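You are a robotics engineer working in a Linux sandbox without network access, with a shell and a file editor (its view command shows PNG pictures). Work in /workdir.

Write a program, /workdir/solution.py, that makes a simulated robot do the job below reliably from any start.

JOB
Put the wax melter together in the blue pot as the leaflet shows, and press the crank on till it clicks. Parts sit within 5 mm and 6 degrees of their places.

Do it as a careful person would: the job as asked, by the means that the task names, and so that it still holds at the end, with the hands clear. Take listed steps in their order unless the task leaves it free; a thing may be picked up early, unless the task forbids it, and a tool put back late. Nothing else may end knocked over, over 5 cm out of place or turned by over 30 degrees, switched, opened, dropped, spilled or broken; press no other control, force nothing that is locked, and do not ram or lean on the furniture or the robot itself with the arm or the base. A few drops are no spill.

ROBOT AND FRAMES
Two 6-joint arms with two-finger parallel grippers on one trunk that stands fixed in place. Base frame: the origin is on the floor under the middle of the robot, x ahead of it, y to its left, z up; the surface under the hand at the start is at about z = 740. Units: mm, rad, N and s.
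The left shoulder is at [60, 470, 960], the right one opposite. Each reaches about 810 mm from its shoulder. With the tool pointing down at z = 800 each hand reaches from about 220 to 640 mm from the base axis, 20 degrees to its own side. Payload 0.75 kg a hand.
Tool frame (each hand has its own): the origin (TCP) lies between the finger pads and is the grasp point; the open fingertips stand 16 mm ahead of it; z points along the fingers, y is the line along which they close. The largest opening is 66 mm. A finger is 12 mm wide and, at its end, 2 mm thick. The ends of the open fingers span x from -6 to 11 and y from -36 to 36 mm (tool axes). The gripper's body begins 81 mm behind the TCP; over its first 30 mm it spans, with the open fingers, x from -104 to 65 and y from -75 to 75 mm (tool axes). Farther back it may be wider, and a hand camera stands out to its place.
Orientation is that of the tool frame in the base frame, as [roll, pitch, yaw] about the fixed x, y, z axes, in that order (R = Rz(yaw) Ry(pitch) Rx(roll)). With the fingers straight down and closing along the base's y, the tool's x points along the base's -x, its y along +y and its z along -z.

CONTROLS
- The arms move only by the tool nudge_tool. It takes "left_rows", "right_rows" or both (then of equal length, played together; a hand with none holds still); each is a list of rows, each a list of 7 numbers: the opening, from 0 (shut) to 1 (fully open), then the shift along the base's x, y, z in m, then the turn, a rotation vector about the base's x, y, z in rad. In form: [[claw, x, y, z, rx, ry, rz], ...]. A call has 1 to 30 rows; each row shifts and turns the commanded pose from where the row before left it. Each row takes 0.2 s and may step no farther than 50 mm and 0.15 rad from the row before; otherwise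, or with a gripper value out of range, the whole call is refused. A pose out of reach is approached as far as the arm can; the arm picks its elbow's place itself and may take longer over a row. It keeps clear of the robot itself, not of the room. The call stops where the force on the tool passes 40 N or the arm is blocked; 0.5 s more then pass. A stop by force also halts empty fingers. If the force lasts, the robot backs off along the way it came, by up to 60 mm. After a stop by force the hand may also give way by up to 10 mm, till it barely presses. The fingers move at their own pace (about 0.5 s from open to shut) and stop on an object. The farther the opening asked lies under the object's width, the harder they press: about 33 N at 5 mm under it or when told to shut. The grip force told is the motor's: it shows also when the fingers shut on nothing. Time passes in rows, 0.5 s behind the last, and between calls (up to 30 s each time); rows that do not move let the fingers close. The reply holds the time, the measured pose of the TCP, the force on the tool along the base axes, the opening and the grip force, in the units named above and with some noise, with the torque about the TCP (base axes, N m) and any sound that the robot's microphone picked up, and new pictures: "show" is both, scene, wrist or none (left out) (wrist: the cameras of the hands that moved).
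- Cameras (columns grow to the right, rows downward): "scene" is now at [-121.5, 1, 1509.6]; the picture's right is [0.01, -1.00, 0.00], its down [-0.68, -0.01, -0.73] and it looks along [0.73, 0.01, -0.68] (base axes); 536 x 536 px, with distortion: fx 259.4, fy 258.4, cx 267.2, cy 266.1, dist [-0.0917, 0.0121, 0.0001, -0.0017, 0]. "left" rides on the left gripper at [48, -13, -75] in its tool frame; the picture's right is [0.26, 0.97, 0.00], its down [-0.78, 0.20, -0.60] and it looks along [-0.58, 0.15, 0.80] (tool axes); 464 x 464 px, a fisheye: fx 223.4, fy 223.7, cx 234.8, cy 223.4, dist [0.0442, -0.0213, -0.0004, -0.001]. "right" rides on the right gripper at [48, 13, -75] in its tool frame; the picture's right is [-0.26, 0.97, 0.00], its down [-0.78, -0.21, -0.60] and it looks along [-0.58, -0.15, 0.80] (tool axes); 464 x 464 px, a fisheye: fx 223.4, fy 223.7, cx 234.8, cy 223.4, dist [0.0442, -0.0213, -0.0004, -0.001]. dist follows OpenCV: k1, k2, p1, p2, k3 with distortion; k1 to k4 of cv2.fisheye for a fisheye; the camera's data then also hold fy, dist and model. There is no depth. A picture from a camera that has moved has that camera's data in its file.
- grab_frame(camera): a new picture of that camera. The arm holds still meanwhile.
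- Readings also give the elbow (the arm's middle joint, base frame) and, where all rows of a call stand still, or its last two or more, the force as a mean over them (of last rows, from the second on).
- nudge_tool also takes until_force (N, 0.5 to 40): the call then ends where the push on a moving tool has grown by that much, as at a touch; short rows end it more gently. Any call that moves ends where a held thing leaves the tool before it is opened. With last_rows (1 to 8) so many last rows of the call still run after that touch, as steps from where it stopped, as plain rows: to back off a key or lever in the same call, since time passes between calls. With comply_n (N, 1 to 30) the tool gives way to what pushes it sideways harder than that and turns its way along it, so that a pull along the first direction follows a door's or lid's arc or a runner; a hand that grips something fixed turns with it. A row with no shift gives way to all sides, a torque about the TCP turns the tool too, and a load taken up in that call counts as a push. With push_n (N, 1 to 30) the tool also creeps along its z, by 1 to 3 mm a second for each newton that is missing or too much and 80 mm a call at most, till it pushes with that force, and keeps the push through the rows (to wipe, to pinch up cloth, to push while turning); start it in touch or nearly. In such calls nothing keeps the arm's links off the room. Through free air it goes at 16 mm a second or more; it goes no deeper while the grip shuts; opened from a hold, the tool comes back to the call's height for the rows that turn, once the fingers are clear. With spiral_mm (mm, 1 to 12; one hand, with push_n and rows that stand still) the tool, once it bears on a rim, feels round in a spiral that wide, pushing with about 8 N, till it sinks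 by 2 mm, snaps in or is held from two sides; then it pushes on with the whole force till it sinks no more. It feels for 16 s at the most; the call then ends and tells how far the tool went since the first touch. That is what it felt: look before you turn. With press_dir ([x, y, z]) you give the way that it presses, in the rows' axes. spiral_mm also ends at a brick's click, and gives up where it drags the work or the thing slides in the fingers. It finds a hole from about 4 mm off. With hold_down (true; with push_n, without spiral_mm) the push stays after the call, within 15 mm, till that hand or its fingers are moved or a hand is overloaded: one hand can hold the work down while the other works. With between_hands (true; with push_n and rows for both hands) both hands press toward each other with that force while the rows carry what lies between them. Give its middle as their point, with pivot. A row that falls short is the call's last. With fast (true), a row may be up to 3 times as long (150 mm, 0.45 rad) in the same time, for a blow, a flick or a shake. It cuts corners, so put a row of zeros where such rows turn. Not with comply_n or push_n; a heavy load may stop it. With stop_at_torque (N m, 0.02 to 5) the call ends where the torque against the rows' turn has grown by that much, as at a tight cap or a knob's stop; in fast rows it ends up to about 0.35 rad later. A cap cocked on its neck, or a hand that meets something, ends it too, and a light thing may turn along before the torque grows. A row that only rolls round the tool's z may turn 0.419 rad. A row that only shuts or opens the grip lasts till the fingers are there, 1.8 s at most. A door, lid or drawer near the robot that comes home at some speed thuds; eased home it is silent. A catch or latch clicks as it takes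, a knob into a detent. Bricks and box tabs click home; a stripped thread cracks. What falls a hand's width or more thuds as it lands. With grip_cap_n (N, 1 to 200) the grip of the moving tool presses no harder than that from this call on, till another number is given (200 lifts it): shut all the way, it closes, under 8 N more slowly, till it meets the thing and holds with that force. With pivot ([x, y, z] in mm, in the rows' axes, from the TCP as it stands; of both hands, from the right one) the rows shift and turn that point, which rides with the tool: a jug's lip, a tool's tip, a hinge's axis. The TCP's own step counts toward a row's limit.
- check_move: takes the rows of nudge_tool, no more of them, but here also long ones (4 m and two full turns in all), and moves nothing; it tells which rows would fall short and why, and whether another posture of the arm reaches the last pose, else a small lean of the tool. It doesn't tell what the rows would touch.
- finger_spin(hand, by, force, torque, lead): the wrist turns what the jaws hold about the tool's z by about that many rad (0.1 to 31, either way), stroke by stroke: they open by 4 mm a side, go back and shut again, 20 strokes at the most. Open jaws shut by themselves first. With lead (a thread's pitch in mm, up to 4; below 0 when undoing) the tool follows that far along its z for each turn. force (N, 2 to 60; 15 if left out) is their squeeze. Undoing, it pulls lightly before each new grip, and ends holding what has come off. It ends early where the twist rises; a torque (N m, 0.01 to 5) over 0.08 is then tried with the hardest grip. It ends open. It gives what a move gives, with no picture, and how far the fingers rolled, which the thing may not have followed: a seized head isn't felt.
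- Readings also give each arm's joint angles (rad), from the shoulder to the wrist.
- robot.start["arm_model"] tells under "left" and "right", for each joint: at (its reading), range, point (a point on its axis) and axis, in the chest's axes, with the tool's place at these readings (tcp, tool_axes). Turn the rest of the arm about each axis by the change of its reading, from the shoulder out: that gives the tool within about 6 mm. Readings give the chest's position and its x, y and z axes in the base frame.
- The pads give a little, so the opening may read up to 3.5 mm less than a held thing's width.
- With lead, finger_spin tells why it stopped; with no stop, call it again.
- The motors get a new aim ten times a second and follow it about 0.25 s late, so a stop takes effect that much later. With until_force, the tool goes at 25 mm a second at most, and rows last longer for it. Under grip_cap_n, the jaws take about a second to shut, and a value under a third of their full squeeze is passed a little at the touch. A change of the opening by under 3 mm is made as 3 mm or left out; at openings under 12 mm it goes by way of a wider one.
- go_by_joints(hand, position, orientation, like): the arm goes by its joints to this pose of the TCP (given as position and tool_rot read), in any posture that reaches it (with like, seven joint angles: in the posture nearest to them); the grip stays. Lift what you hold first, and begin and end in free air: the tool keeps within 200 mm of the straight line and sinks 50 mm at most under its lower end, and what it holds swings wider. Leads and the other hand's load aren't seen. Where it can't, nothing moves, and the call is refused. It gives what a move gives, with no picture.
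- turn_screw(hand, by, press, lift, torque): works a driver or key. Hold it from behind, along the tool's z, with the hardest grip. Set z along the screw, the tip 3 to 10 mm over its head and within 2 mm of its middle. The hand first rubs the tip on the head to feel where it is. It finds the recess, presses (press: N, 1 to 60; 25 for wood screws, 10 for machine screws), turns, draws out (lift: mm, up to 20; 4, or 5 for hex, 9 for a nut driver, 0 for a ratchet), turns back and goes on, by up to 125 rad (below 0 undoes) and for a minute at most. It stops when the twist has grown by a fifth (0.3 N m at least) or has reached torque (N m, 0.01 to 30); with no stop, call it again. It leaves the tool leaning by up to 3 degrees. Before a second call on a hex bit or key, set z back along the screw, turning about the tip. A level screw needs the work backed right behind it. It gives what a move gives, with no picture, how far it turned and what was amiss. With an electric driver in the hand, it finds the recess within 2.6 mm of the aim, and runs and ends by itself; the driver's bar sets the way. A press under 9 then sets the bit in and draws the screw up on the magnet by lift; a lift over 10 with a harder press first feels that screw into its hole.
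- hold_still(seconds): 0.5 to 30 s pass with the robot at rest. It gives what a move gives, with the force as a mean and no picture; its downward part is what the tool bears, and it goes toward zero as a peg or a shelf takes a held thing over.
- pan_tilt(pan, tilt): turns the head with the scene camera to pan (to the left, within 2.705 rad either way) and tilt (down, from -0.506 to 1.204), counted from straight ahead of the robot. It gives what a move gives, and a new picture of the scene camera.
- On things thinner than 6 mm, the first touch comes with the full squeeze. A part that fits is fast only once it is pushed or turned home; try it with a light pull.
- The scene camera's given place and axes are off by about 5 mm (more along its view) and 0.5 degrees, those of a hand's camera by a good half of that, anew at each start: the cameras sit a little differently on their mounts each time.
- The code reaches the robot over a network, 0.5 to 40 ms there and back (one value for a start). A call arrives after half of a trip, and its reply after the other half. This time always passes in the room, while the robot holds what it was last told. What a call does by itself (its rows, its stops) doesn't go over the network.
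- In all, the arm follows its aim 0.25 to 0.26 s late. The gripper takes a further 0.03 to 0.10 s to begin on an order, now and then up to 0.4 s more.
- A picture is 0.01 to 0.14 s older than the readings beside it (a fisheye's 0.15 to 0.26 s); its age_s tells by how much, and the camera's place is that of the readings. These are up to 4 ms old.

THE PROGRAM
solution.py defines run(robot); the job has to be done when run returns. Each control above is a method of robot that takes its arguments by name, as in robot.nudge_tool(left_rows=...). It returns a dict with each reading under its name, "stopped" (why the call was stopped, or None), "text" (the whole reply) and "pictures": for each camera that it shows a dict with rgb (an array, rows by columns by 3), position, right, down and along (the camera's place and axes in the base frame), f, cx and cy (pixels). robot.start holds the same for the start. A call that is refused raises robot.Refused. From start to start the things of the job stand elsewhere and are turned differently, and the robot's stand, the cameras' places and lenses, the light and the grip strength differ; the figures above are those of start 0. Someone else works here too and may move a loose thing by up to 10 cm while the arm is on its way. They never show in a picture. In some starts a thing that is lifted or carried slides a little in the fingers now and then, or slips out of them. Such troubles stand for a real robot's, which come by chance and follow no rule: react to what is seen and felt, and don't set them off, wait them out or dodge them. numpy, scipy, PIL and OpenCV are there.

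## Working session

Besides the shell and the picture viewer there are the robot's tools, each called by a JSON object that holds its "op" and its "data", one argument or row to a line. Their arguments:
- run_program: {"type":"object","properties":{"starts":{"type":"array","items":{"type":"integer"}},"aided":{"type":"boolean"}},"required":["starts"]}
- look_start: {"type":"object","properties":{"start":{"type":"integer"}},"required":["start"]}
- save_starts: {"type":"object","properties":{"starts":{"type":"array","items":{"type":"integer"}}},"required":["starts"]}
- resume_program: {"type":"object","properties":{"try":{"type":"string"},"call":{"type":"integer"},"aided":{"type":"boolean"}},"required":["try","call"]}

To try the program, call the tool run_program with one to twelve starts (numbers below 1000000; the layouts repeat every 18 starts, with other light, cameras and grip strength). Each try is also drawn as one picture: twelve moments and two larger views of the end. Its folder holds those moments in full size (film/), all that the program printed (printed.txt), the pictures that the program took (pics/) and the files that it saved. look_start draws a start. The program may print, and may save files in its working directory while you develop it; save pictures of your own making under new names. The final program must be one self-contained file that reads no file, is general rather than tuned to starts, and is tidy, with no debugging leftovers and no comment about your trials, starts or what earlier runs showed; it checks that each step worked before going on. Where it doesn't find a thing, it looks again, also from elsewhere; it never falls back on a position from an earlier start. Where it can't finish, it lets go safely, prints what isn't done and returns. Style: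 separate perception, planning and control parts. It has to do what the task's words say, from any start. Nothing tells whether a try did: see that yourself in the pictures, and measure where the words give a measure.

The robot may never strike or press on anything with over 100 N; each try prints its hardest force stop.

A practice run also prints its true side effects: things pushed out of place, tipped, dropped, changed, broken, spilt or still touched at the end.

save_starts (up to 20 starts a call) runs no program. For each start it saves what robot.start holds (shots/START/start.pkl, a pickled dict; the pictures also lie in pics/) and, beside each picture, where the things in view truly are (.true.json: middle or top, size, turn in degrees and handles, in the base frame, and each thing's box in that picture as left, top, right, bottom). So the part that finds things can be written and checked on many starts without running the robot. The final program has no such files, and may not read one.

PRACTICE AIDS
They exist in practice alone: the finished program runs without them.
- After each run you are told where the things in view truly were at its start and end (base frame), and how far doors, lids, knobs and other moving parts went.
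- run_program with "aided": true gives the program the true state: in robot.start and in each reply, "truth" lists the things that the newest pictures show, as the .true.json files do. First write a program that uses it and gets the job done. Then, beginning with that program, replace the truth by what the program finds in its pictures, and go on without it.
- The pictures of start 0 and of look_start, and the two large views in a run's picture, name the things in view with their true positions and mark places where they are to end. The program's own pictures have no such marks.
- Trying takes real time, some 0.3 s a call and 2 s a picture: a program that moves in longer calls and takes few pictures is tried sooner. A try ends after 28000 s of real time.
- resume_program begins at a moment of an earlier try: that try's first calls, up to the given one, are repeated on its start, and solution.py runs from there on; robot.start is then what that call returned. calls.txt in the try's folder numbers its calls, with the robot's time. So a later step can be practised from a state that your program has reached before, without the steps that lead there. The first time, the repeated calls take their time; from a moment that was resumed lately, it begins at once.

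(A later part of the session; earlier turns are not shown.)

View /workdir/m1.png

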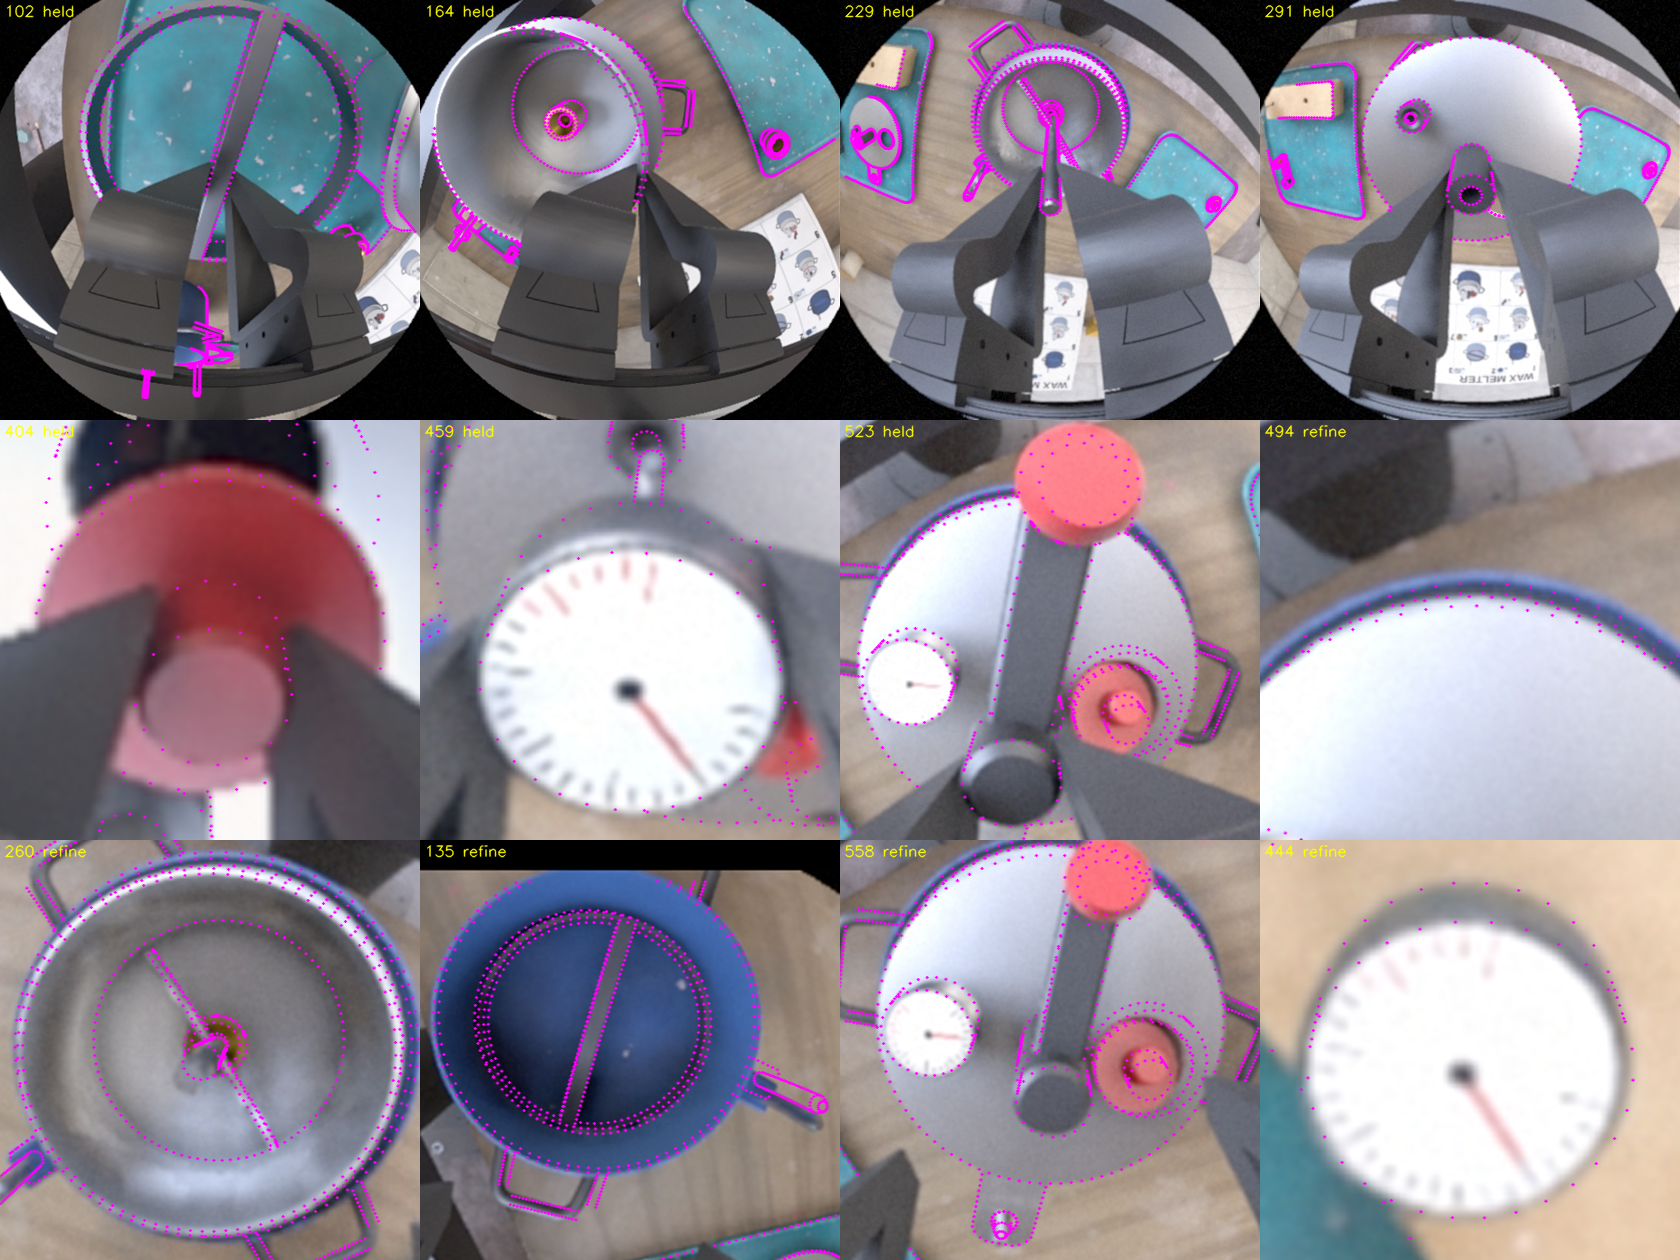

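```bash
cd /workdir && ls && wc -l src/*.py dev/*.py && cat build.sh
```

```text
build.sh
dev
m0.png
m1.png
m10.png
m2.png
m3.png
pics
runs
shots
solution.py
src
start0
   153 src/a_geometry.py
   132 src/b_solids.py
    79 src/c_shapes.py
   308 src/d_vision.py
   155 src/e_search.py
   149 src/f_planning.py
   114 src/g_control.py
   229 src/h_job.py
     6 src/z_run.py
   111 dev/base0.py
    14 dev/c1.py
    17 dev/c2.py
    21 dev/c3.py
    10 dev/c4.py
    58 dev/debug.py
    78 dev/dims.py
    14 dev/e1.py
    13 dev/e2.py
    22 dev/e3.py
    44 dev/e4.py
    42 dev/eng.py
    11 dev/f1.py
    37 dev/f2.py
    46 dev/f3.py
    42 dev/fitk.py
    18 dev/g1.py
     9 dev/k1.py
    19 dev/k2.py
    16 dev/kin_check.py
    20 dev/p1.py
    16 dev/s1.py
    11 dev/s2.py
    77 dev/sfm.py
    11 dev/show.py
    32 dev/vz.py
  2134 total
#!/bin/bash
# ./build.sh -> with tracing ; ./build.sh final -> clean
cd /workdir
if [ "$1" = final ]; then cat src/*.py > solution.py; else cat src/*.py dev/debug.py $@ > solution.py; fi
python3 -c "import solution" && wc -l solution.py; rm -rf __pycache__
```

```bash
cd /workdir && cat src/a_geometry.py src/b_solids.py src/c_shapes.py
```

```text
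"""Put the wax melter together in the blue pot.

The file has five parts: geometry, the shapes of the things, perception,
control and planning.  Lengths are in mm, angles in rad, and a pose is a 4 x 4
matrix in the base frame unless something else is said.
"""
import collections
import functools
import itertools
import math

import cv2
import numpy as np
from scipy.spatial import ConvexHull, cKDTree
from scipy.spatial.transform import Rotation

# =============================================================================
# Geometry
# =============================================================================

DEG = math.pi / 180
TABLE_Z = 740.0
TRAY_Z = TABLE_Z + 4.0
SIDE = {"left": 1.0, "right": -1.0}
SHOULDER = {hand: np.array([60.0, 470.0 * s, 960.0]) for hand, s in SIDE.items()}
ELBOW_OFFSET, UPPER_ARM, FOREARM, HAND_LENGTH = 59.5, 300.0, 300.0, 199.75
MIDDLE_POSTURE = np.array([0.5, 0.3, 1.4, 0.0, 1.4, 0.0])
FULL_OPENING = 66.0


def shift(x=0.0, y=0.0, z=0.0):
    return np.array([[1, 0, 0, x], [0, 1, 0, y], [0, 0, 1, z], [0, 0, 0, 1.0]])


def turn_x(angle):
    c, s = math.cos(angle), math.sin(angle)
    return np.array([[1, 0, 0, 0], [0, c, -s, 0], [0, s, c, 0], [0, 0, 0, 1.0]])


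def turn_y(angle):
    c, s = math.cos(angle), math.sin(angle)
    return np.array([[c, 0, s, 0], [0, 1, 0, 0], [-s, 0, c, 0], [0, 0, 0, 1.0]])


def turn_z(angle):
    c, s = math.cos(angle), math.sin(angle)
    return np.array([[c, -s, 0, 0], [s, c, 0, 0], [0, 0, 1, 0], [0, 0, 0, 1.0]])


def pose_of(position, axes):
    pose = np.eye(4)
    pose[:3, :3], pose[:3, 3] = axes, position
    return pose


def motion(six):
    """The pose for a shift and a rotation vector."""
    return pose_of(six[:3], cv2.Rodrigues(np.array(six[3:], float))[0])


def inverse(pose):
    return pose_of(-pose[:3, 3] @ pose[:3, :3], pose[:3, :3].T)


def apply(pose, points):
    return np.asarray(points, float) @ pose[:3, :3].T + pose[:3, 3]


def difference(start, end):
    """The shift and rotation vector, in base axes, from one pose to another."""
    turn = Rotation.from_matrix(end[:3, :3] @ start[:3, :3].T).as_rotvec()
    return np.concatenate([end[:3, 3] - start[:3, 3], turn])


def displaced(pose, six):
    """The pose shifted, and turned about its own origin, in base axes."""
    return pose_of(pose[:3, 3] + six[:3], motion(six)[:3, :3] @ pose[:3, :3])


def raised(pose, height):
    return shift(z=height) @ pose


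def at_height(pose, z):
    return raised(pose, z - pose[2, 3])


def length(vectors):
    return np.linalg.norm(vectors, axis=-1)


def unit(vectors):
    return vectors / (length(vectors)[..., None] + 1e-12)


def wrapped(angle, period=2 * math.pi):
    return (angle + period / 2) % period - period / 2


def bearing(vector):
    return math.atan2(vector[1], vector[0])


def yaw_of(pose):
    return bearing(pose[:2, 0])


def tilt_of(pose):
    return math.acos(np.clip(pose[2, 2], -1, 1))


def upright(pose):
    return shift(*pose[:3, 3]) @ turn_z(yaw_of(pose))


def tool_pose(position, heading, lean=0.0):
    """Fingers down, the camera looking along heading, the tips leant that way."""
    return shift(*position) @ turn_z(heading) @ turn_y(math.pi - lean)


def outward(hand, point):
    """The bearing of a point from a shoulder."""
    return bearing(np.asarray(point[:2]) - SHOULDER[hand][:2])


def forward_kinematics(hand, q):
    s = -SIDE[hand]
    return (shift(*SHOULDER[hand]) @ turn_z(s * q[0]) @ turn_y(q[1])
            @ shift(ELBOW_OFFSET, 0, UPPER_ARM) @ turn_y(q[2]) @ shift(z=FOREARM)
            @ turn_z(s * q[3]) @ turn_y(q[4]) @ turn_z(s * q[5]) @ shift(z=HAND_LENGTH))


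def inverse_kinematics(hand, pose):
    """Joint angles with the elbow up and the wrist bent down; None out of reach."""
    wrist = pose[:3, 3] - HAND_LENGTH * pose[:3, 2] - SHOULDER[hand]
    upper, kink = math.hypot(ELBOW_OFFSET, UPPER_ARM), math.atan2(ELBOW_OFFSET, UPPER_ARM)
    cosine = (wrist @ wrist - upper ** 2 - FOREARM ** 2) / (2 * upper * FOREARM)
    if abs(cosine) > 1.002:
        return None
    bend, waist = math.acos(np.clip(cosine, -1, 1)), bearing(wrist)
    shoulder = (math.atan2(length(wrist[:2]), wrist[2]) - kink
                - math.atan2(FOREARM * math.sin(bend), upper + FOREARM * math.cos(bend)))
    m = (turn_z(waist) @ turn_y(shoulder + bend + kink)).T @ pose
    s = -SIDE[hand]
    return np.array([s * waist, shoulder, bend + kink, s * math.atan2(m[1, 2], m[0, 2]),
                     math.acos(np.clip(m[2, 2], -1, 1)), s * math.atan2(m[2, 1], -m[2, 0])])


def jacobian(hand, q):
    here = forward_kinematics(hand, q)
    return np.array([difference(here, forward_kinematics(hand, q + 1e-5 * e)) for e in np.eye(6)]).T / 1e-5


# =============================================================================
# Shapes
# =============================================================================

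EDGE_SPACING = 3.0


def line_samples(start, end, spacing=EDGE_SPACING):
    """Rows of (point, tangent) along a straight edge."""
    start, end = np.asarray(start, float), np.asarray(end, float)
    count = int(length(end - start) / spacing)
    share = (np.arange(count) + 0.5) / max(count, 1)
    return np.hstack([start + share[:, None] * (end - start),
                      np.tile(unit(end - start), (count, 1))])


def arc_samples(radius, z, centre=(0.0, 0.0), start=0.0, sweep=2 * math.pi):
    """Rows of (point, tangent) along a level arc."""
    count = int(np.clip(2 * math.pi * radius / EDGE_SPACING, 16, 90) * sweep / (2 * math.pi))
    angle = start + sweep * (np.arange(count) + 0.5) / count
    c, s = np.cos(angle), np.sin(angle)
    return np.column_stack([centre[0] + radius * c, centre[1] + radius * s,
                            np.full(count, z), -s, c, np.zeros(count)])


class Turned:
    """A solid of revolution, given by its outline of (radius, height) corners."""

    def __init__(self, outline, place=np.eye(4)):
        self.outline = np.array(outline, float)
        self.place = place
        self.circles = [arc_samples(r, z) for r, z in self.outline if r > 0]

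    def edges(self, eye):
        """Its circles, and the flanks that are seen from eye."""
        eye = apply(inverse(self.place), eye)
        curves = list(self.circles)
        for (r0, z0), (r1, z1) in zip(self.outline, self.outline[1:]):
            if z1 - z0 < EDGE_SPACING:
                continue
            cosine = (r0 + (r1 - r0) * (eye[2] - z0) / (z1 - z0)) / (length(eye[:2]) + 1e-9)
            for sign in (-1, 1) if abs(cosine) < 1 else ():
                angle = bearing(eye) + sign * math.acos(cosine)
                c, s = math.cos(angle), math.sin(angle)
                curves.append(line_samples((r0 * c, r0 * s, z0), (r1 * c, r1 * s, z1), 2.0))
        return [np.hstack([apply(self.place, c[:, :3]), c[:, 3:] @ self.place[:3, :3].T])
                for c in curves]

    def cuts(self, eye, points):
        """Which of the sight lines from eye to the points pass through it."""
        local = inverse(self.place)
        eye = apply(local, eye)
        ray = (apply(local, points) - eye)[:, None, :]
        (r0, z0), (r1, z1) = self.outline[:-1].T, self.outline[1:].T
        rise = np.where(abs(z1 - z0) < 1e-3, 1e-3, z1 - z0)
        slope = (r1 - r0) / rise
        radius, growth = r0 + slope * (eye[2] - z0), slope * ray[..., 2]
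        a = (ray[..., :2] ** 2).sum(-1) - growth ** 2
        b = ray[..., :2] @ eye[:2] - radius * growth
        square = b * b - a * (eye[:2] @ eye[:2] - radius ** 2)
        hit = np.zeros(square.shape, bool)
        for sign in (-1, 1):
            t = (-b + sign * np.sqrt(np.maximum(square, 0))) / (a + 1e-12)
            share = (eye[2] + t * ray[..., 2] - z0) / rise
            hit |= (square > 0) & (t > 0) & (t < 1) & (share >= 0) & (share <= 1)
        return hit.any(axis=1)


class Convex:
    """A convex solid, given by its corners and the pairs of them that are edges."""

    def __init__(self, corners, pairs):
        corners = np.array(corners, float)
        self.faces = ConvexHull(corners).equations
        self.lines = [line_samples(corners[i], corners[j]) for i, j in pairs]

    def edges(self, eye):
        return self.lines

    def cuts(self, eye, points):
        outside = self.faces[:, :3] @ eye + self.faces[:, 3]
        rate = (points - eye) @ self.faces[:, :3].T + 1e-12
        t = -outside / rate
        enter = np.where(rate < 0, t, 0).max(axis=1).clip(0, None)
        leave = np.where(rate > 0, t, 1).min(axis=1).clip(None, 1)
        return enter < leave

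    def distances(self, points):
        """Roughly how far outside of it the points lie."""
        return (points @ self.faces[:, :3].T + self.faces[:, 3]).max(axis=1)


class Rim:
    """The level outline of a rounded rectangle, which hides nothing."""

    def __init__(self, half_x, half_y, radius, z):
        self.curves = []
        for k, (sx, sy) in enumerate([(1, 1), (-1, 1), (-1, -1), (1, -1)]):
            x, y = sx * (half_x - radius), sy * (half_y - radius)
            self.curves.append(arc_samples(radius, z, (x, y), k * math.pi / 2, math.pi / 2))
            side = ((x, sy * half_y, z), (-x, sy * half_y, z)) if sx == sy else \
                   ((sx * half_x, y, z), (sx * half_x, -y, z))
            self.curves.append(line_samples(*side, 2 * EDGE_SPACING))

    def edges(self, eye):
        return self.curves

    def cuts(self, eye, points):
        return np.zeros(len(points), bool)


def prism(polygon, bottom, top, sides=None):
    """An upright prism; sides names those of its sides that have edges."""
    n = len(polygon)
    corners = [(x, y, z) for z in (bottom, top) for x, y in polygon]
    sides = range(n) if sides is None else sides
    pairs = [(i + k, (i + 1) % n + k) for i in sides for k in (0, n)]
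    return Convex(corners, pairs + [(i, i + n) for i in sides if (i - 1) % n in sides])


def box(xs, ys, zs, sides=None):
    return prism([(xs[0], ys[0]), (xs[1], ys[0]), (xs[1], ys[1]), (xs[0], ys[1])], *zs, sides)


def rod(start, end, radius):
    along = np.subtract(end, start)
    place = shift(*start) @ turn_z(bearing(along)) @ turn_y(math.pi / 2)
    solid = Turned([(radius, 0), (radius, length(along))], place)
    solid.circles = []
    return solid


# Each shape stands on z = 0 about its own axis.  Once assembled, x of every
# part points to the pot's post.
POT_RADIUS, POT_HEIGHT, POST_X = 75.0, 85.0, 88.0
PORT_Y, BOSS_Y, KNOB_X = 34.0, -39.0, -54.0

SHAPES = {
    "tray": [Rim(149.3, 124.7, 25.5, 12.4)],
    "block": [box((-27.5, 27.5), (-85, 85), (0, 32), ()), Rim(27.6, 85.2, 5.5, 32)],
    "pot": [Turned([(0, 0), (74.3, 0), (POT_RADIUS, POT_HEIGHT), (72.6, POT_HEIGHT),
                    (72.6, 3), (0, 3)]),
            Turned([(3.8, 73), (3.8, 131), (2.2, 135), (0, 135)], shift(POST_X)),
            box((75, 96.5), (-8.5, 8.5), (60, 73), (0, 1, 2))]
           + [rod((-20, s * 105, 71), (20, s * 105, 71), 2.5) for s in (-1, 1)]
           + [rod((x, s * 72, 71), (x, s * 98, 71), 2.5) for s in (-1, 1) for x in (-25.3, 25.3)],
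    "trivet": [Turned([(69, 0), (69, 14.8), (65.7, 14.8), (65.7, 0)]),
               box((-4.9, 4.9), (-65, 65), (0, 14.2), (1, 3))],
    "wax pot": [Turned([(0, 0), (59.5, 0), (60, 59), (70.5, 59), (70.5, 59.7), (60, 59.7),
                        (60, 94.8), (58.2, 94.8), (58.2, 2), (0, 2)]),
                Turned([(12.7, 2), (12.9, 29.5), (10, 29.5), (5, 20)])],
    "stirrer": [Turned([(0, 0), (4, 0), (4, 141.7), (0, 141.7)]),
                box((-1.2, 1.2), (4, 47), (29.5, 43.5), (1, 2, 3)),
                box((-1.2, 1.2), (-47, -4), (29.5, 43.5), (0, 1, 3))],
    "lid": [Turned([(0, 0), (50, 0), (50, 9.5), (64.1, 9.5), (64.1, 11.5), (0, 11.5)]),
            Turned([(9.9, 11.5), (9.9, 45.6), (4.5, 45.6), (4.5, 11.5)]),
            Turned([(16.7, 11.5), (16.7, 11.51)], shift(y=PORT_Y)),
            Turned([(6.8, 11.5), (6.8, 24.6), (2.5, 24.6)], shift(y=BOSS_Y)),
            prism([(63, -14), (96, -14), (102, -8), (102, 8), (96, 14), (63, 14)], 9.5, 11.5, range(5)),
            Turned([(5.9, 11.5), (5.9, 11.51)], shift(POST_X))],
    "strainer": [Turned([(0, 0), (12, 0), (15.2, 3.1), (15.2, 20), (20, 20), (20, 31.8), (15, 31.8),
                         (13, 29.3), (13, 2), (0, 2)])],
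    "stopper": [Turned([(0, 0), (9.7, 0), (11.7, 8.3), (17, 8.3), (17, 11.4), (7, 11.4), (7, 21.5),
                        (0, 21.5)])],
    "thermometer": [Turned([(0, 0), (2, 0), (2, 58.6), (14.8, 58.6), (14.8, 71.2), (0, 71.2)])],
    "crank": [Turned([(7.5, 9.2), (8.2, 30), (5.5, 35.7), (0, 35.7)], shift(KNOB_X)),
              box((-61.5, -9), (-6.3, 6.3), (0, 9.2), (0, 2, 3)),
              Turned([(0, 10), (4, 10), (5.1, 0), (9.9, 0), (9.9, 19), (0, 19)])],
}


def ring(radius, z):
    return arc_samples(1.0, z)[::2, :3] * (radius, radius, 1)


# Points that show a known colour from any side.  The first set of each shape
# and its first solid are round about the place where it is sought.
PAINT = {
    "pot": [("blue", ring(66, 75))],
    "wax pot": [("grey", ring(50, 94))],
    "lid": [("grey", ring(56, 11.5)), ("grey", ring(9, 11.5) + (POST_X, 0, 0))],
    "strainer": [("brass", ring(17, 31))],
    "stopper": [("red", ring(12, 11))],
    "thermometer": [("white", ring(9, 71))],
    "crank": [("red", ring(4, 23) + (KNOB_X, 0, 0)), ("grey", ring(5, 12))],
}

# The turn after which a shape's edges look the same again; 0 for round ones.
SYMMETRY = {"pot": 2 * math.pi, "trivet": math.pi, "wax pot": 0, "stirrer": math.pi, "lid": 2 * math.pi,
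            "strainer": 0, "stopper": 0, "thermometer": 0, "crank": 2 * math.pi}

# How each part may rest on a tray or in the wooden block.
POSTURES = {
    "trivet": [shift()], "wax pot": [shift()], "lid": [shift()], "strainer": [shift()],
    "stopper": [shift()], "stirrer": [shift(z=5)], "thermometer": [shift(z=4.5)],
    "crank": [shift(-KNOB_X)] + [shift(z=9) @ turn_x(s * 88 * DEG) @ shift(-KNOB_X, 0, -23) for s in (-1, 1)],
}

# One finger in the tool's frame, with the tip of its pad at y = 0.
FINGER_BLADE = np.array([(9.5, 0, 16), (-0.2, 0, 16), (9.5, 2.8, 16), (-0.2, 2.8, 16),
                         (-24, 6.6, -50), (20.6, 25.8, -39), (20.6, 5.4, -39), (-24, 25, -50)])
FINGER_ROOT = np.array([(x, y, z) for y in (6, 25.5) for x, z in
                        ((20.5, -39), (29, -48), (29.5, -54), (21, -72), (-18, -72), (-23, -50))])
FINGER = [Convex(FINGER_BLADE, []), Convex(FINGER_ROOT, [])]
PAD = np.array([4.7, 0.0, 11.0])

# The rest of the hand: its body, the camera, the bracket opposite and the wrist.
HAND = [box((-35, 35), (-72, 72), (-125, -74)), box((30, 66), (-30, 30), (-110, -62)),
        box((-104, -30), (-30, 30), (-150, -81)), box((-40, 40), (-40, 40), (-230, -125))]
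```

```bash
cd /workdir && cat src/d_vision.py src/e_search.py
```

```text
# =============================================================================
# Perception
# =============================================================================


class Unknown:
    """Numbers that a fit may change, each expected within its spread of zero."""

    def __init__(self, spread):
        self.spread = np.array(spread, float)
        self.value = np.zeros(len(self.spread))


def loose(mm, degrees):
    """An unknown shift and turn, with one spread for all axes or one for each."""
    return Unknown(np.concatenate([np.broadcast_to(mm, 3), np.broadcast_to(degrees, 3) * DEG]))


class ArmErrors:
    """How an arm's tool and camera truly lie, given what its motors read."""

    def __init__(self, hand):
        self.hand = hand
        self.joints = Unknown(np.array([1.2, 0.5, 1, 3, 2, 2.5]) * DEG)
        self.gains = Unknown(np.full(6, 0.35 * DEG))
        self.flange = loose(1.5, 0.15)
        self.mount = loose(2.5, 0.3)

    def unknowns(self):
        return [self.joints, self.gains, self.flange, self.mount]

    def offsets(self, q):
        return self.joints.value + self.gains.value * (q - MIDDLE_POSTURE)

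    def tool(self, q):
        """The tool's true pose at these readings."""
        return forward_kinematics(self.hand, q + self.offsets(q)) @ motion(self.flange.value)

    def angles(self, pose):
        """The readings at which the tool truly has this pose; None out of reach."""
        q = inverse_kinematics(self.hand, pose @ inverse(motion(self.flange.value)))
        return None if q is None else q - self.offsets(q)


class Thing:
    """A shape with a pose: in the base frame, or in the tool frame of its holder."""

    def __init__(self, name, pose, solids=None):
        self.name = name
        self.solids = solids or SHAPES[name]
        self.points = np.vstack([c for s in self.solids for c in s.edges(np.array([999.0, 0, 0]))])[:, :3]
        self.middle = (self.points.min(axis=0) + self.points.max(axis=0)) / 2
        self.radius = length(self.points - self.middle).max() + 3
        self.put(pose)

    def put(self, pose, play=None, holder=None, pivot=None):
        """Take it to lie at pose, give or take play, which turns about pivot."""
        self.holder = holder
        self.play = play or loose((8, 8, 0.2), (0.1, 0.1, 10))
        self.anchor = shift(*(pose[:3, 3] if pivot is None else pivot))
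        self.rest = inverse(self.anchor) @ pose

    @property
    def pose(self):
        return self.anchor @ motion(self.play.value) @ self.rest

    @property
    def position(self):
        return self.pose[:3, 3]


def sample(image, pixels):
    pixels = pixels.astype(np.float32)
    return cv2.remap(image, pixels[..., 0], pixels[..., 1], cv2.INTER_LINEAR,
                     borderMode=cv2.BORDER_REPLICATE)


class View:
    """One picture, with the means to tell where a point shows in it."""

    def __init__(self, picture, errors=None, tool=None, opening=0.0):
        self.lens = picture
        self.errors = errors
        self.hand = errors.hand if errors else None
        self.image = cv2.GaussianBlur((picture["rgb"].astype(np.float32) / 255) ** 0.7, (0, 0), 0.6)
        axes = np.column_stack([picture["right"], picture["down"], picture["along"]])
        self.mount = pose_of(picture["position"], Rotation.from_matrix(axes).as_matrix())
        self.fingers = []
        if errors:
            self.q = inverse_kinematics(self.hand, tool)
            self.mount = inverse(tool) @ self.mount
            self.wobble = loose(0.4, 0.15)
            self.fingers = [finger_thing(self.hand, side, opening) for side in (-1, 1)]
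        else:
            self.wobble = loose(6.0, 0.6)

    @property
    def tool(self):
        return self.errors.tool(self.q) @ motion(self.wobble.value)

    def camera(self, holder=None):
        """The camera's pose in the base frame, or in its tool's if holder is given."""
        if not self.errors:
            return self.mount @ motion(self.wobble.value)
        mount = self.mount @ motion(self.errors.mount.value)
        return mount if holder else self.tool @ mount

    def seen_pose(self, thing):
        return inverse(self.camera(thing.holder)) @ thing.pose

    def pixels(self, points):
        """Where points, given in the camera's frame, show in the picture."""
        x, y, z = np.moveaxis(points, -1, 0)
        k = self.lens["dist"]
        if self.lens["model"] == "fisheye":
            r = np.hypot(x, y) + 1e-9
            angle = np.minimum(np.arctan2(r, z), 1.5)
            a2 = angle * angle
            gain = angle * (1 + a2 * (k[0] + a2 * (k[1] + a2 * (k[2] + a2 * k[3])))) / r
            u, v = x * gain, y * gain
        else:
            x, y = x / np.maximum(z, 1), y / np.maximum(z, 1)
            r2 = x * x + y * y
            gain = 1 + r2 * (k[0] + r2 * (k[1] + r2 * k[4]))
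            u = x * gain + 2 * k[2] * x * y + k[3] * (r2 + 2 * x * x)
            v = y * gain + k[2] * (r2 + 2 * y * y) + 2 * k[3] * x * y
        return np.stack([self.lens["f"] * u + self.lens["cx"],
                         self.lens["fy"] * v + self.lens["cy"]], axis=-1)

    def in_frame(self, pixels, margin=5):
        rows, columns = self.image.shape[:2]
        u, v = np.moveaxis(pixels, -1, 0)
        inside = (u > margin) & (v > margin) & (u < columns - margin) & (v < rows - margin)
        if self.lens["model"] == "fisheye":
            inside &= np.hypot(u - self.lens["cx"], v - self.lens["cy"]) < 1.05 * self.lens["f"]
        return inside

    def project(self, points, holder=None):
        return self.pixels(apply(inverse(self.camera(holder)), points))

    def colours(self, pixels):
        return sample(self.image, pixels)

    def grain(self):
        """The doubled direction of each edge as a vector, short where the edge is faint."""
        smooth = cv2.GaussianBlur(self.image, (0, 0), 0.9)
        dx, dy = (cv2.Sobel(smooth, -1, *order) / 8 for order in ((1, 0), (0, 1)))
        xx, yy, xy = ((a * b).sum(axis=2) for a, b in ((dx, dx), (dy, dy), (dx, dy)))
        return np.dstack([xx - yy, 2 * xy]) / (xx + yy + 0.02 ** 2)[..., None]

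    def hidden(self, points, things):
        """Which points, given in the camera's frame, lie behind things or fingers."""
        rays = unit(points)
        ends = points - 1.2 * rays
        hidden = np.zeros(len(points), bool)
        for thing in self.fingers + [t for t in things if t.holder in (None, self.hand)]:
            pose = self.seen_pose(thing)
            near = ~hidden & (length(np.cross(rays, apply(pose, thing.middle))) < thing.radius)
            if near.any():
                back = inverse(pose)
                local = apply(back, ends[near])
                hidden[near] = np.any([s.cuts(back[:3, 3], local) for s in thing.solids], axis=0)
        return hidden


def finger_thing(hand, side, opening):
    blade = Convex(FINGER_BLADE * (1, side, 1), [(0, 1), (1, 4), (2, 5)])
    thing = Thing("finger", np.eye(4), [blade, Convex(FINGER_ROOT * (1, side, 1), [])])
    thing.radius = 120.0
    thing.put(shift(y=side * opening / 2), holder=hand)
    return thing


def coolness(colours):
    """Above zero for blue and teal, below for wood."""
    return (colours[..., 2] - colours[..., 0]) / (colours[..., 2] + colours[..., 0] + 0.1)


class Outline:
    """The edges of one thing that one view should show, and where it does show them."""

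    STEP = 0.5

    def __init__(self, view, thing, others):
        self.view, self.thing = view, thing
        pose = view.seen_pose(thing)
        curves = [c for solid in thing.solids for c in solid.edges(inverse(pose)[:3, 3])]
        rows = np.vstack(curves)
        curve = np.repeat(np.arange(len(curves)), [len(c) for c in curves])
        points = apply(pose, rows[:, :3])
        pixels = view.pixels(points)
        along = view.pixels(apply(pose, rows[:, :3] + 0.1 * rows[:, 3:])) - pixels
        keep = view.in_frame(pixels)
        if thing not in view.fingers:
            keep[keep] = ~view.hidden(points[keep], {thing, *others})
        self.points, self.pixels, self.curve = rows[keep, :3], pixels[keep], curve[keep]
        self.along = unit(along[keep])
        self.across = self.along[:, ::-1] * (-1, 1)
        self.weight = np.minimum(length(along[keep]) * 10 * EDGE_SPACING / 3, 1)

    def __len__(self):
        return len(self.points)

    def profiles(self, reach):
        """Offsets across the edges, and the colours found there."""
        offsets = np.arange(-reach - 1.5, reach + 1.51, self.STEP)
        line = self.pixels[:, None] + offsets[:, None] * self.across[:, None]
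        colours = sum(self.view.colours(line + s * self.along[:, None]) for s in (-1, 0, 1)) / 3
        return offsets[2:-2], colours

    def match(self, reach, by_tint=False):
        """Seek each edge within reach pixels; by_tint seeks a step from teal to wood."""
        offsets, colours = self.profiles(reach)
        if by_tint:
            cool = np.clip(coolness(colours), -0.03, 0.15)
            slope = cool[:, :-4] - cool[:, 4:]
        else:
            slope = length(colours[:, 3:-1] - colours[:, 1:-3])
        peak = (slope[:, 1:-1] >= slope[:, :-2]) & (slope[:, 1:-1] > slope[:, 2:])
        nearness = np.exp(-0.5 * (offsets[1:-1] / (0.6 * reach)) ** 2)
        best = 1 + (peak * slope[:, 1:-1] * nearness).argmax(axis=1)
        rows = np.arange(len(self))
        before, top, after = (slope[rows, best + k] for k in (-1, 0, 1))
        fraction = 0.5 * (before - after) / np.minimum(before - 2 * top + after, -1e-9)
        offset = offsets[best] + self.STEP * np.clip(fraction, -0.5, 0.5)
        self.found = self.pixels + offset[:, None] * self.across
        self.contrast = peak[rows, best - 1] * np.clip((top - 0.008) / 0.025, 0, 1)
        self.trust = self.weight * self.contrast * np.where(self.crowded(), 0.2, 1)

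    def crowded(self):
        """Which edges run so near to another one that the two blur together."""
        i, j = cKDTree(self.pixels).query_pairs(5.0, output_type="ndarray").T
        gap = abs(((self.pixels[i] - self.pixels[j]) * self.across[i]).sum(axis=1))
        parallel = abs((self.across[i] * self.across[j]).sum(axis=1)) > 0.9
        close = parallel & (self.curve[i] != self.curve[j]) & (gap > 0.6) & (gap < 3.0)
        return np.isin(np.arange(len(self)), np.concatenate([i[close], j[close]]))

    def misses(self, pose=None):
        """How many pixels each edge of the shape lies from the one that was found."""
        pose = self.view.seen_pose(self.thing) if pose is None else pose
        return ((self.view.pixels(apply(pose, self.points)) - self.found) * self.across).sum(axis=1)

    def unknowns(self):
        errors = self.view.errors
        if self.thing.holder:
            return [self.thing.play, errors.mount]
        return [self.thing.play, self.view.wobble] + (errors.unknowns() if errors else [])


def outlines_of(views, things, others):
    every = (Outline(view, thing, others) for view in views for thing in things
             if thing.holder in (None, view.hand))
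    return [outline for outline in every if len(outline) > 3]


def adjust(outlines, unknowns, tolerance):
    """One robust Gauss-Newton step that lays the outlines on their matches."""
    ends = np.cumsum([len(u.value) for u in unknowns])
    columns = {u: np.arange(end - len(u.value), end) for u, end in zip(unknowns, ends)}
    spread = np.concatenate([u.spread for u in unknowns])
    now = np.concatenate([u.value for u in unknowns]) / spread
    blocks = []
    for outline in outlines:
        free = [u for u in outline.unknowns() if u in columns]
        miss, slopes = outline.misses(), []
        for unknown in free:
            for k, size in enumerate(unknown.spread):
                unknown.value[k] += 1e-3 * size
                slopes.append((outline.misses() - miss) / 1e-3)
                unknown.value[k] -= 1e-3 * size
        if free:
            index = np.concatenate([columns[u] for u in free])
            blocks.append((index, np.array(slopes).T, miss, outline.trust))
    step = np.zeros(len(now))
    for _ in range(4):
        matrix, vector = np.eye(len(now)), now.copy()
        for index, slopes, miss, trust in blocks:
            left = (miss + slopes @ step[index]) / tolerance
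            weighted = slopes.T * (trust / (1 + left ** 2) ** 1.5 / tolerance ** 2)
            matrix[np.ix_(index, index)] += weighted @ slopes
            vector[index] += weighted @ miss
        step = -np.linalg.solve(matrix, vector)
    for unknown, index in columns.items():
        unknown.value += step[index] * unknown.spread


def fit(views, things, unknowns, others=(), reaches=(6, 4, 3, 2, 2), by_tint=False, fingers=False):
    """Change the unknowns till the things' edges lie on those in the views."""
    for reach in reaches:
        outlines = outlines_of(views, things, [*things, *others])
        if fingers:
            outlines += [o for view in views for o in outlines_of([view], view.fingers, [])]
        for outline in outlines:
            outline.match(reach, by_tint)
        adjust(outlines, unknowns, max(0.35 * reach, 0.7))


def agreement(views, thing, others=()):
    """The share of a thing's edges that the views show where they should be."""
    good, total = 0.0, 8.0
    for outline in outlines_of(views, [thing], others):
        outline.match(4)
        good += (outline.weight * outline.contrast * np.exp(-0.5 * (outline.misses() / 1.2) ** 2)).sum()
        total += outline.weight.sum()
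    return good / total


def has_colour(colours, name):
    hue, saturation, value = np.moveaxis(cv2.cvtColor(colours, cv2.COLOR_RGB2HSV), -1, 0)
    if name in ("grey", "white"):
        return (saturation < 0.25) & (value > (0.6 if name == "white" else 0))
    middle, width, least = {"teal": (185, 21, 0.2), "blue": (222, 14, 0.35),
                            "red": (355, 18, 0.25), "brass": (60, 25, 0.3)}[name]
    return (abs(wrapped(hue - middle, 360)) < width) & (saturation > least)


def grid(*spans):
    """All combinations of steps, for each axis given as (half width, step)."""
    axes = [np.arange(-int(half / step), int(half / step) + 1) * step for half, step in spans]
    points = np.array(list(itertools.product(*axes)), float)
    return np.pad(points, ((0, 0), (0, 3 - len(spans))))


def edge_scores(outline, shifts):
    """How well the picture's edges run along an outline, for each shift of its thing."""
    view, thing = outline.view, outline.thing
    some = np.unique(np.linspace(0, len(outline) - 1, 90).astype(int))
    pixels = view.project(apply(thing.pose, outline.points[some]) + shifts[:, None], thing.holder)
    x, y = outline.across[some].T
    along = (sample(view.grain, pixels) * np.column_stack([x * x - y * y, 2 * x * y])).sum(axis=2)
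    return along @ outline.weight[some] / outline.weight[some].sum()


def paint_scores(views, thing, others, shifts):
    """The share of a thing's painted points that show their colour, for each shift."""
    shares = []
    for colour, points in PAINT.get(thing.name, [])[:len(thing.solids)]:
        good, total = np.full(len(shifts), 0.5), 1
        for view in views:
            seen = apply(view.seen_pose(thing), points)
            clear = view.in_frame(view.pixels(seen)) & ~view.hidden(seen, set(others) - {thing})
            if clear.any():
                spots = apply(thing.pose, points[clear]) + shifts[:, None]
                good += has_colour(view.colours(view.project(spots, thing.holder)), colour).sum(axis=1)
                total += clear.sum()
        shares.append(good / total)
    return np.mean(shares, axis=0) if shares else np.ones(len(shifts))


def best_shift(views, thing, pose, shifts, others=()):
    """The score and the pose of the best fitting of the shifts from a pose."""
    thing.put(pose, holder=thing.holder)
    good, total = np.zeros(len(shifts)), 10.0
    for outline in outlines_of(views, [thing], others):
        good += edge_scores(outline, shifts) * outline.weight.sum()
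        total += outline.weight.sum()
    scores = (good / total + 0.3) * (paint_scores(views, thing, others, shifts) + 0.3)
    return scores.max(), shift(*shifts[scores.argmax()]) @ pose


def strongest(finds, count, apart):
    """The poses of the best of the (score, pose) pairs that lie apart from each other."""
    chosen = []
    for _, pose in sorted(finds, key=lambda find: -find[0]):
        gaps = (length(difference(pose, other) * (1, 1, 1, 50, 50, 50)) for other in chosen)
        if len(chosen) < count and all(gap > apart for gap in gaps):
            chosen.append(pose)
    return chosen


def likeness(views, thing, others=()):
    """How well a thing's edges and colours show where it is taken to be, 0 to 1."""
    paint = paint_scores(views, thing, others, np.zeros((1, 3)))[0]
    return agreement(views, thing, others) * min(1.0, 0.3 + paint)


def seek(views, name, postures, centre, radius, others=()):
    """Search a square of the table for a thing; returns its likeness and the thing.

    Its round part is sought first, tile by tile, and then its turn.
    """
    tile, finds = 50.0, []
    for posture in postures:
        key = Thing(name, posture, SHAPES[name][:1])
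        spots = [best_shift(views, key, shift(*centre[:2]) @ shift(*corner) @ posture,
                            grid((tile / 2, 2.5), (tile / 2, 2.5)), others)
                 for corner in grid((radius + tile / 2, tile), (radius + tile / 2, tile))]
        top = max(score for score, _ in spots)
        for spot in strongest([s for s in spots if s[0] > 0.8 * top], 2, 20):
            finds += [best_shift(views, Thing(name, spot), spot @ inverse(posture) @ turn_z(yaw) @ posture,
                                 grid((6, 2), (6, 2)), others)
                      for yaw in np.arange(0, SYMMETRY[name] or DEG, 8 * DEG)]
    results = []
    for pose in strongest(finds, 3, 12):
        thing = Thing(name, pose)
        lying = tilt_of(pose) > 0.3
        thing.put(pose, loose(4, 8) if lying else None, pivot=apply(pose, thing.middle))
        fit(views, [thing], [thing.play], others, (5, 3, 2, 2))
        results.append((likeness(views, thing, others), thing))
    return max(results, key=lambda result: result[0])


def patches(view, colour, z, least_area):
    """The outlines, on the level z, of the large patches of a colour."""
    step = 3.0
    x, y = np.meshgrid(np.arange(120, 950, step), np.arange(-800, 800, step))
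    pixels = view.project(np.dstack([x, y, np.full_like(x, z)]))
    mask = (has_colour(view.colours(pixels), colour) & view.in_frame(pixels)).astype(np.uint8)
    mask = cv2.morphologyEx(mask, cv2.MORPH_OPEN, np.ones((3, 3), np.uint8))
    mask = cv2.morphologyEx(mask, cv2.MORPH_CLOSE, np.ones((7, 7), np.uint8))
    contours = cv2.findContours(mask, cv2.RETR_EXTERNAL, cv2.CHAIN_APPROX_NONE)[0]
    hulls = [(cv2.convexHull(c)[:, 0] * step + (120, -800)).astype(np.float32) for c in contours]
    return sorted((h for h in hulls if cv2.contourArea(h) > least_area), key=cv2.contourArea)[::-1]


def find_trays(view):
    """The teal trays that the head's camera sees, from left to right."""
    trays = []
    for patch in patches(view, "teal", TABLE_Z + 12, 45000)[:2]:
        centre, (width, depth), angle = cv2.minAreaRect(patch)
        tray = Thing("tray", shift(*centre, TABLE_Z) @ turn_z((angle + 90 * (depth > width)) * DEG))
        fit([view], [tray], [tray.play], reaches=(4, 3, 2), by_tint=True)
        trays.append(tray)
    return sorted(trays, key=lambda tray: -tray.position[1])


def find_pot(view):
    """The blue pot as the head's camera sees it, or None."""
    for patch in patches(view, "blue", TABLE_Z + POT_HEIGHT / 2, 9000)[:1]:
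        return seek([view], "pot", [shift(z=TABLE_Z)], cv2.minAreaRect(patch)[0], 20)[1]
    return None


def calibrate_mount(views):
    """Find how a hand's camera sits from where the fingers show in its pictures."""
    shifts = grid((8, 1), (8, 1), (8, 2))
    scores = sum(edge_scores(outline, shifts) for view in views
                 for outline in outlines_of([view], view.fingers, []))
    mount = views[0].errors.mount
    mount.value[:3] -= shifts[scores.argmax()] @ views[0].mount[:3, :3]
    fit(views, [], [mount], reaches=(4, 3, 2), fingers=True)


def needle_turn(views, thermometer):
    """How far the red needle is turned from the y axis of the thermometer's pose."""
    angles = np.arange(0, 360, 1.5) * DEG
    radii = np.arange(3.0, 9.6, 0.5)
    spokes = np.dstack([-np.outer(np.sin(angles), radii), np.outer(np.cos(angles), radii),
                        np.full((len(angles), len(radii)), 71.2)])
    redness = np.zeros(len(angles))
    for view in views:
        seen = apply(view.seen_pose(thermometer), spokes)
        red, green, blue = np.moveaxis(view.colours(view.pixels(seen)), -1, 0)
        clear = ~view.hidden(seen.reshape(-1, 3), []).reshape(red.shape) & (red > 0.6 * red.max())
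        tint = red - 0.6 * (green + blue)
        if clear.any():
            redness += ((tint - np.median(tint[clear])) * clear).sum(axis=1) / length(seen[0, 0]) ** 2
    around = wrapped(angles - angles[redness.argmax()])
    weight = np.maximum(redness - 0.5 * redness.max(), 0) * (abs(around) < 0.5)
    return wrapped(angles[redness.argmax()] + around @ weight / (weight.sum() + 1e-12))
```

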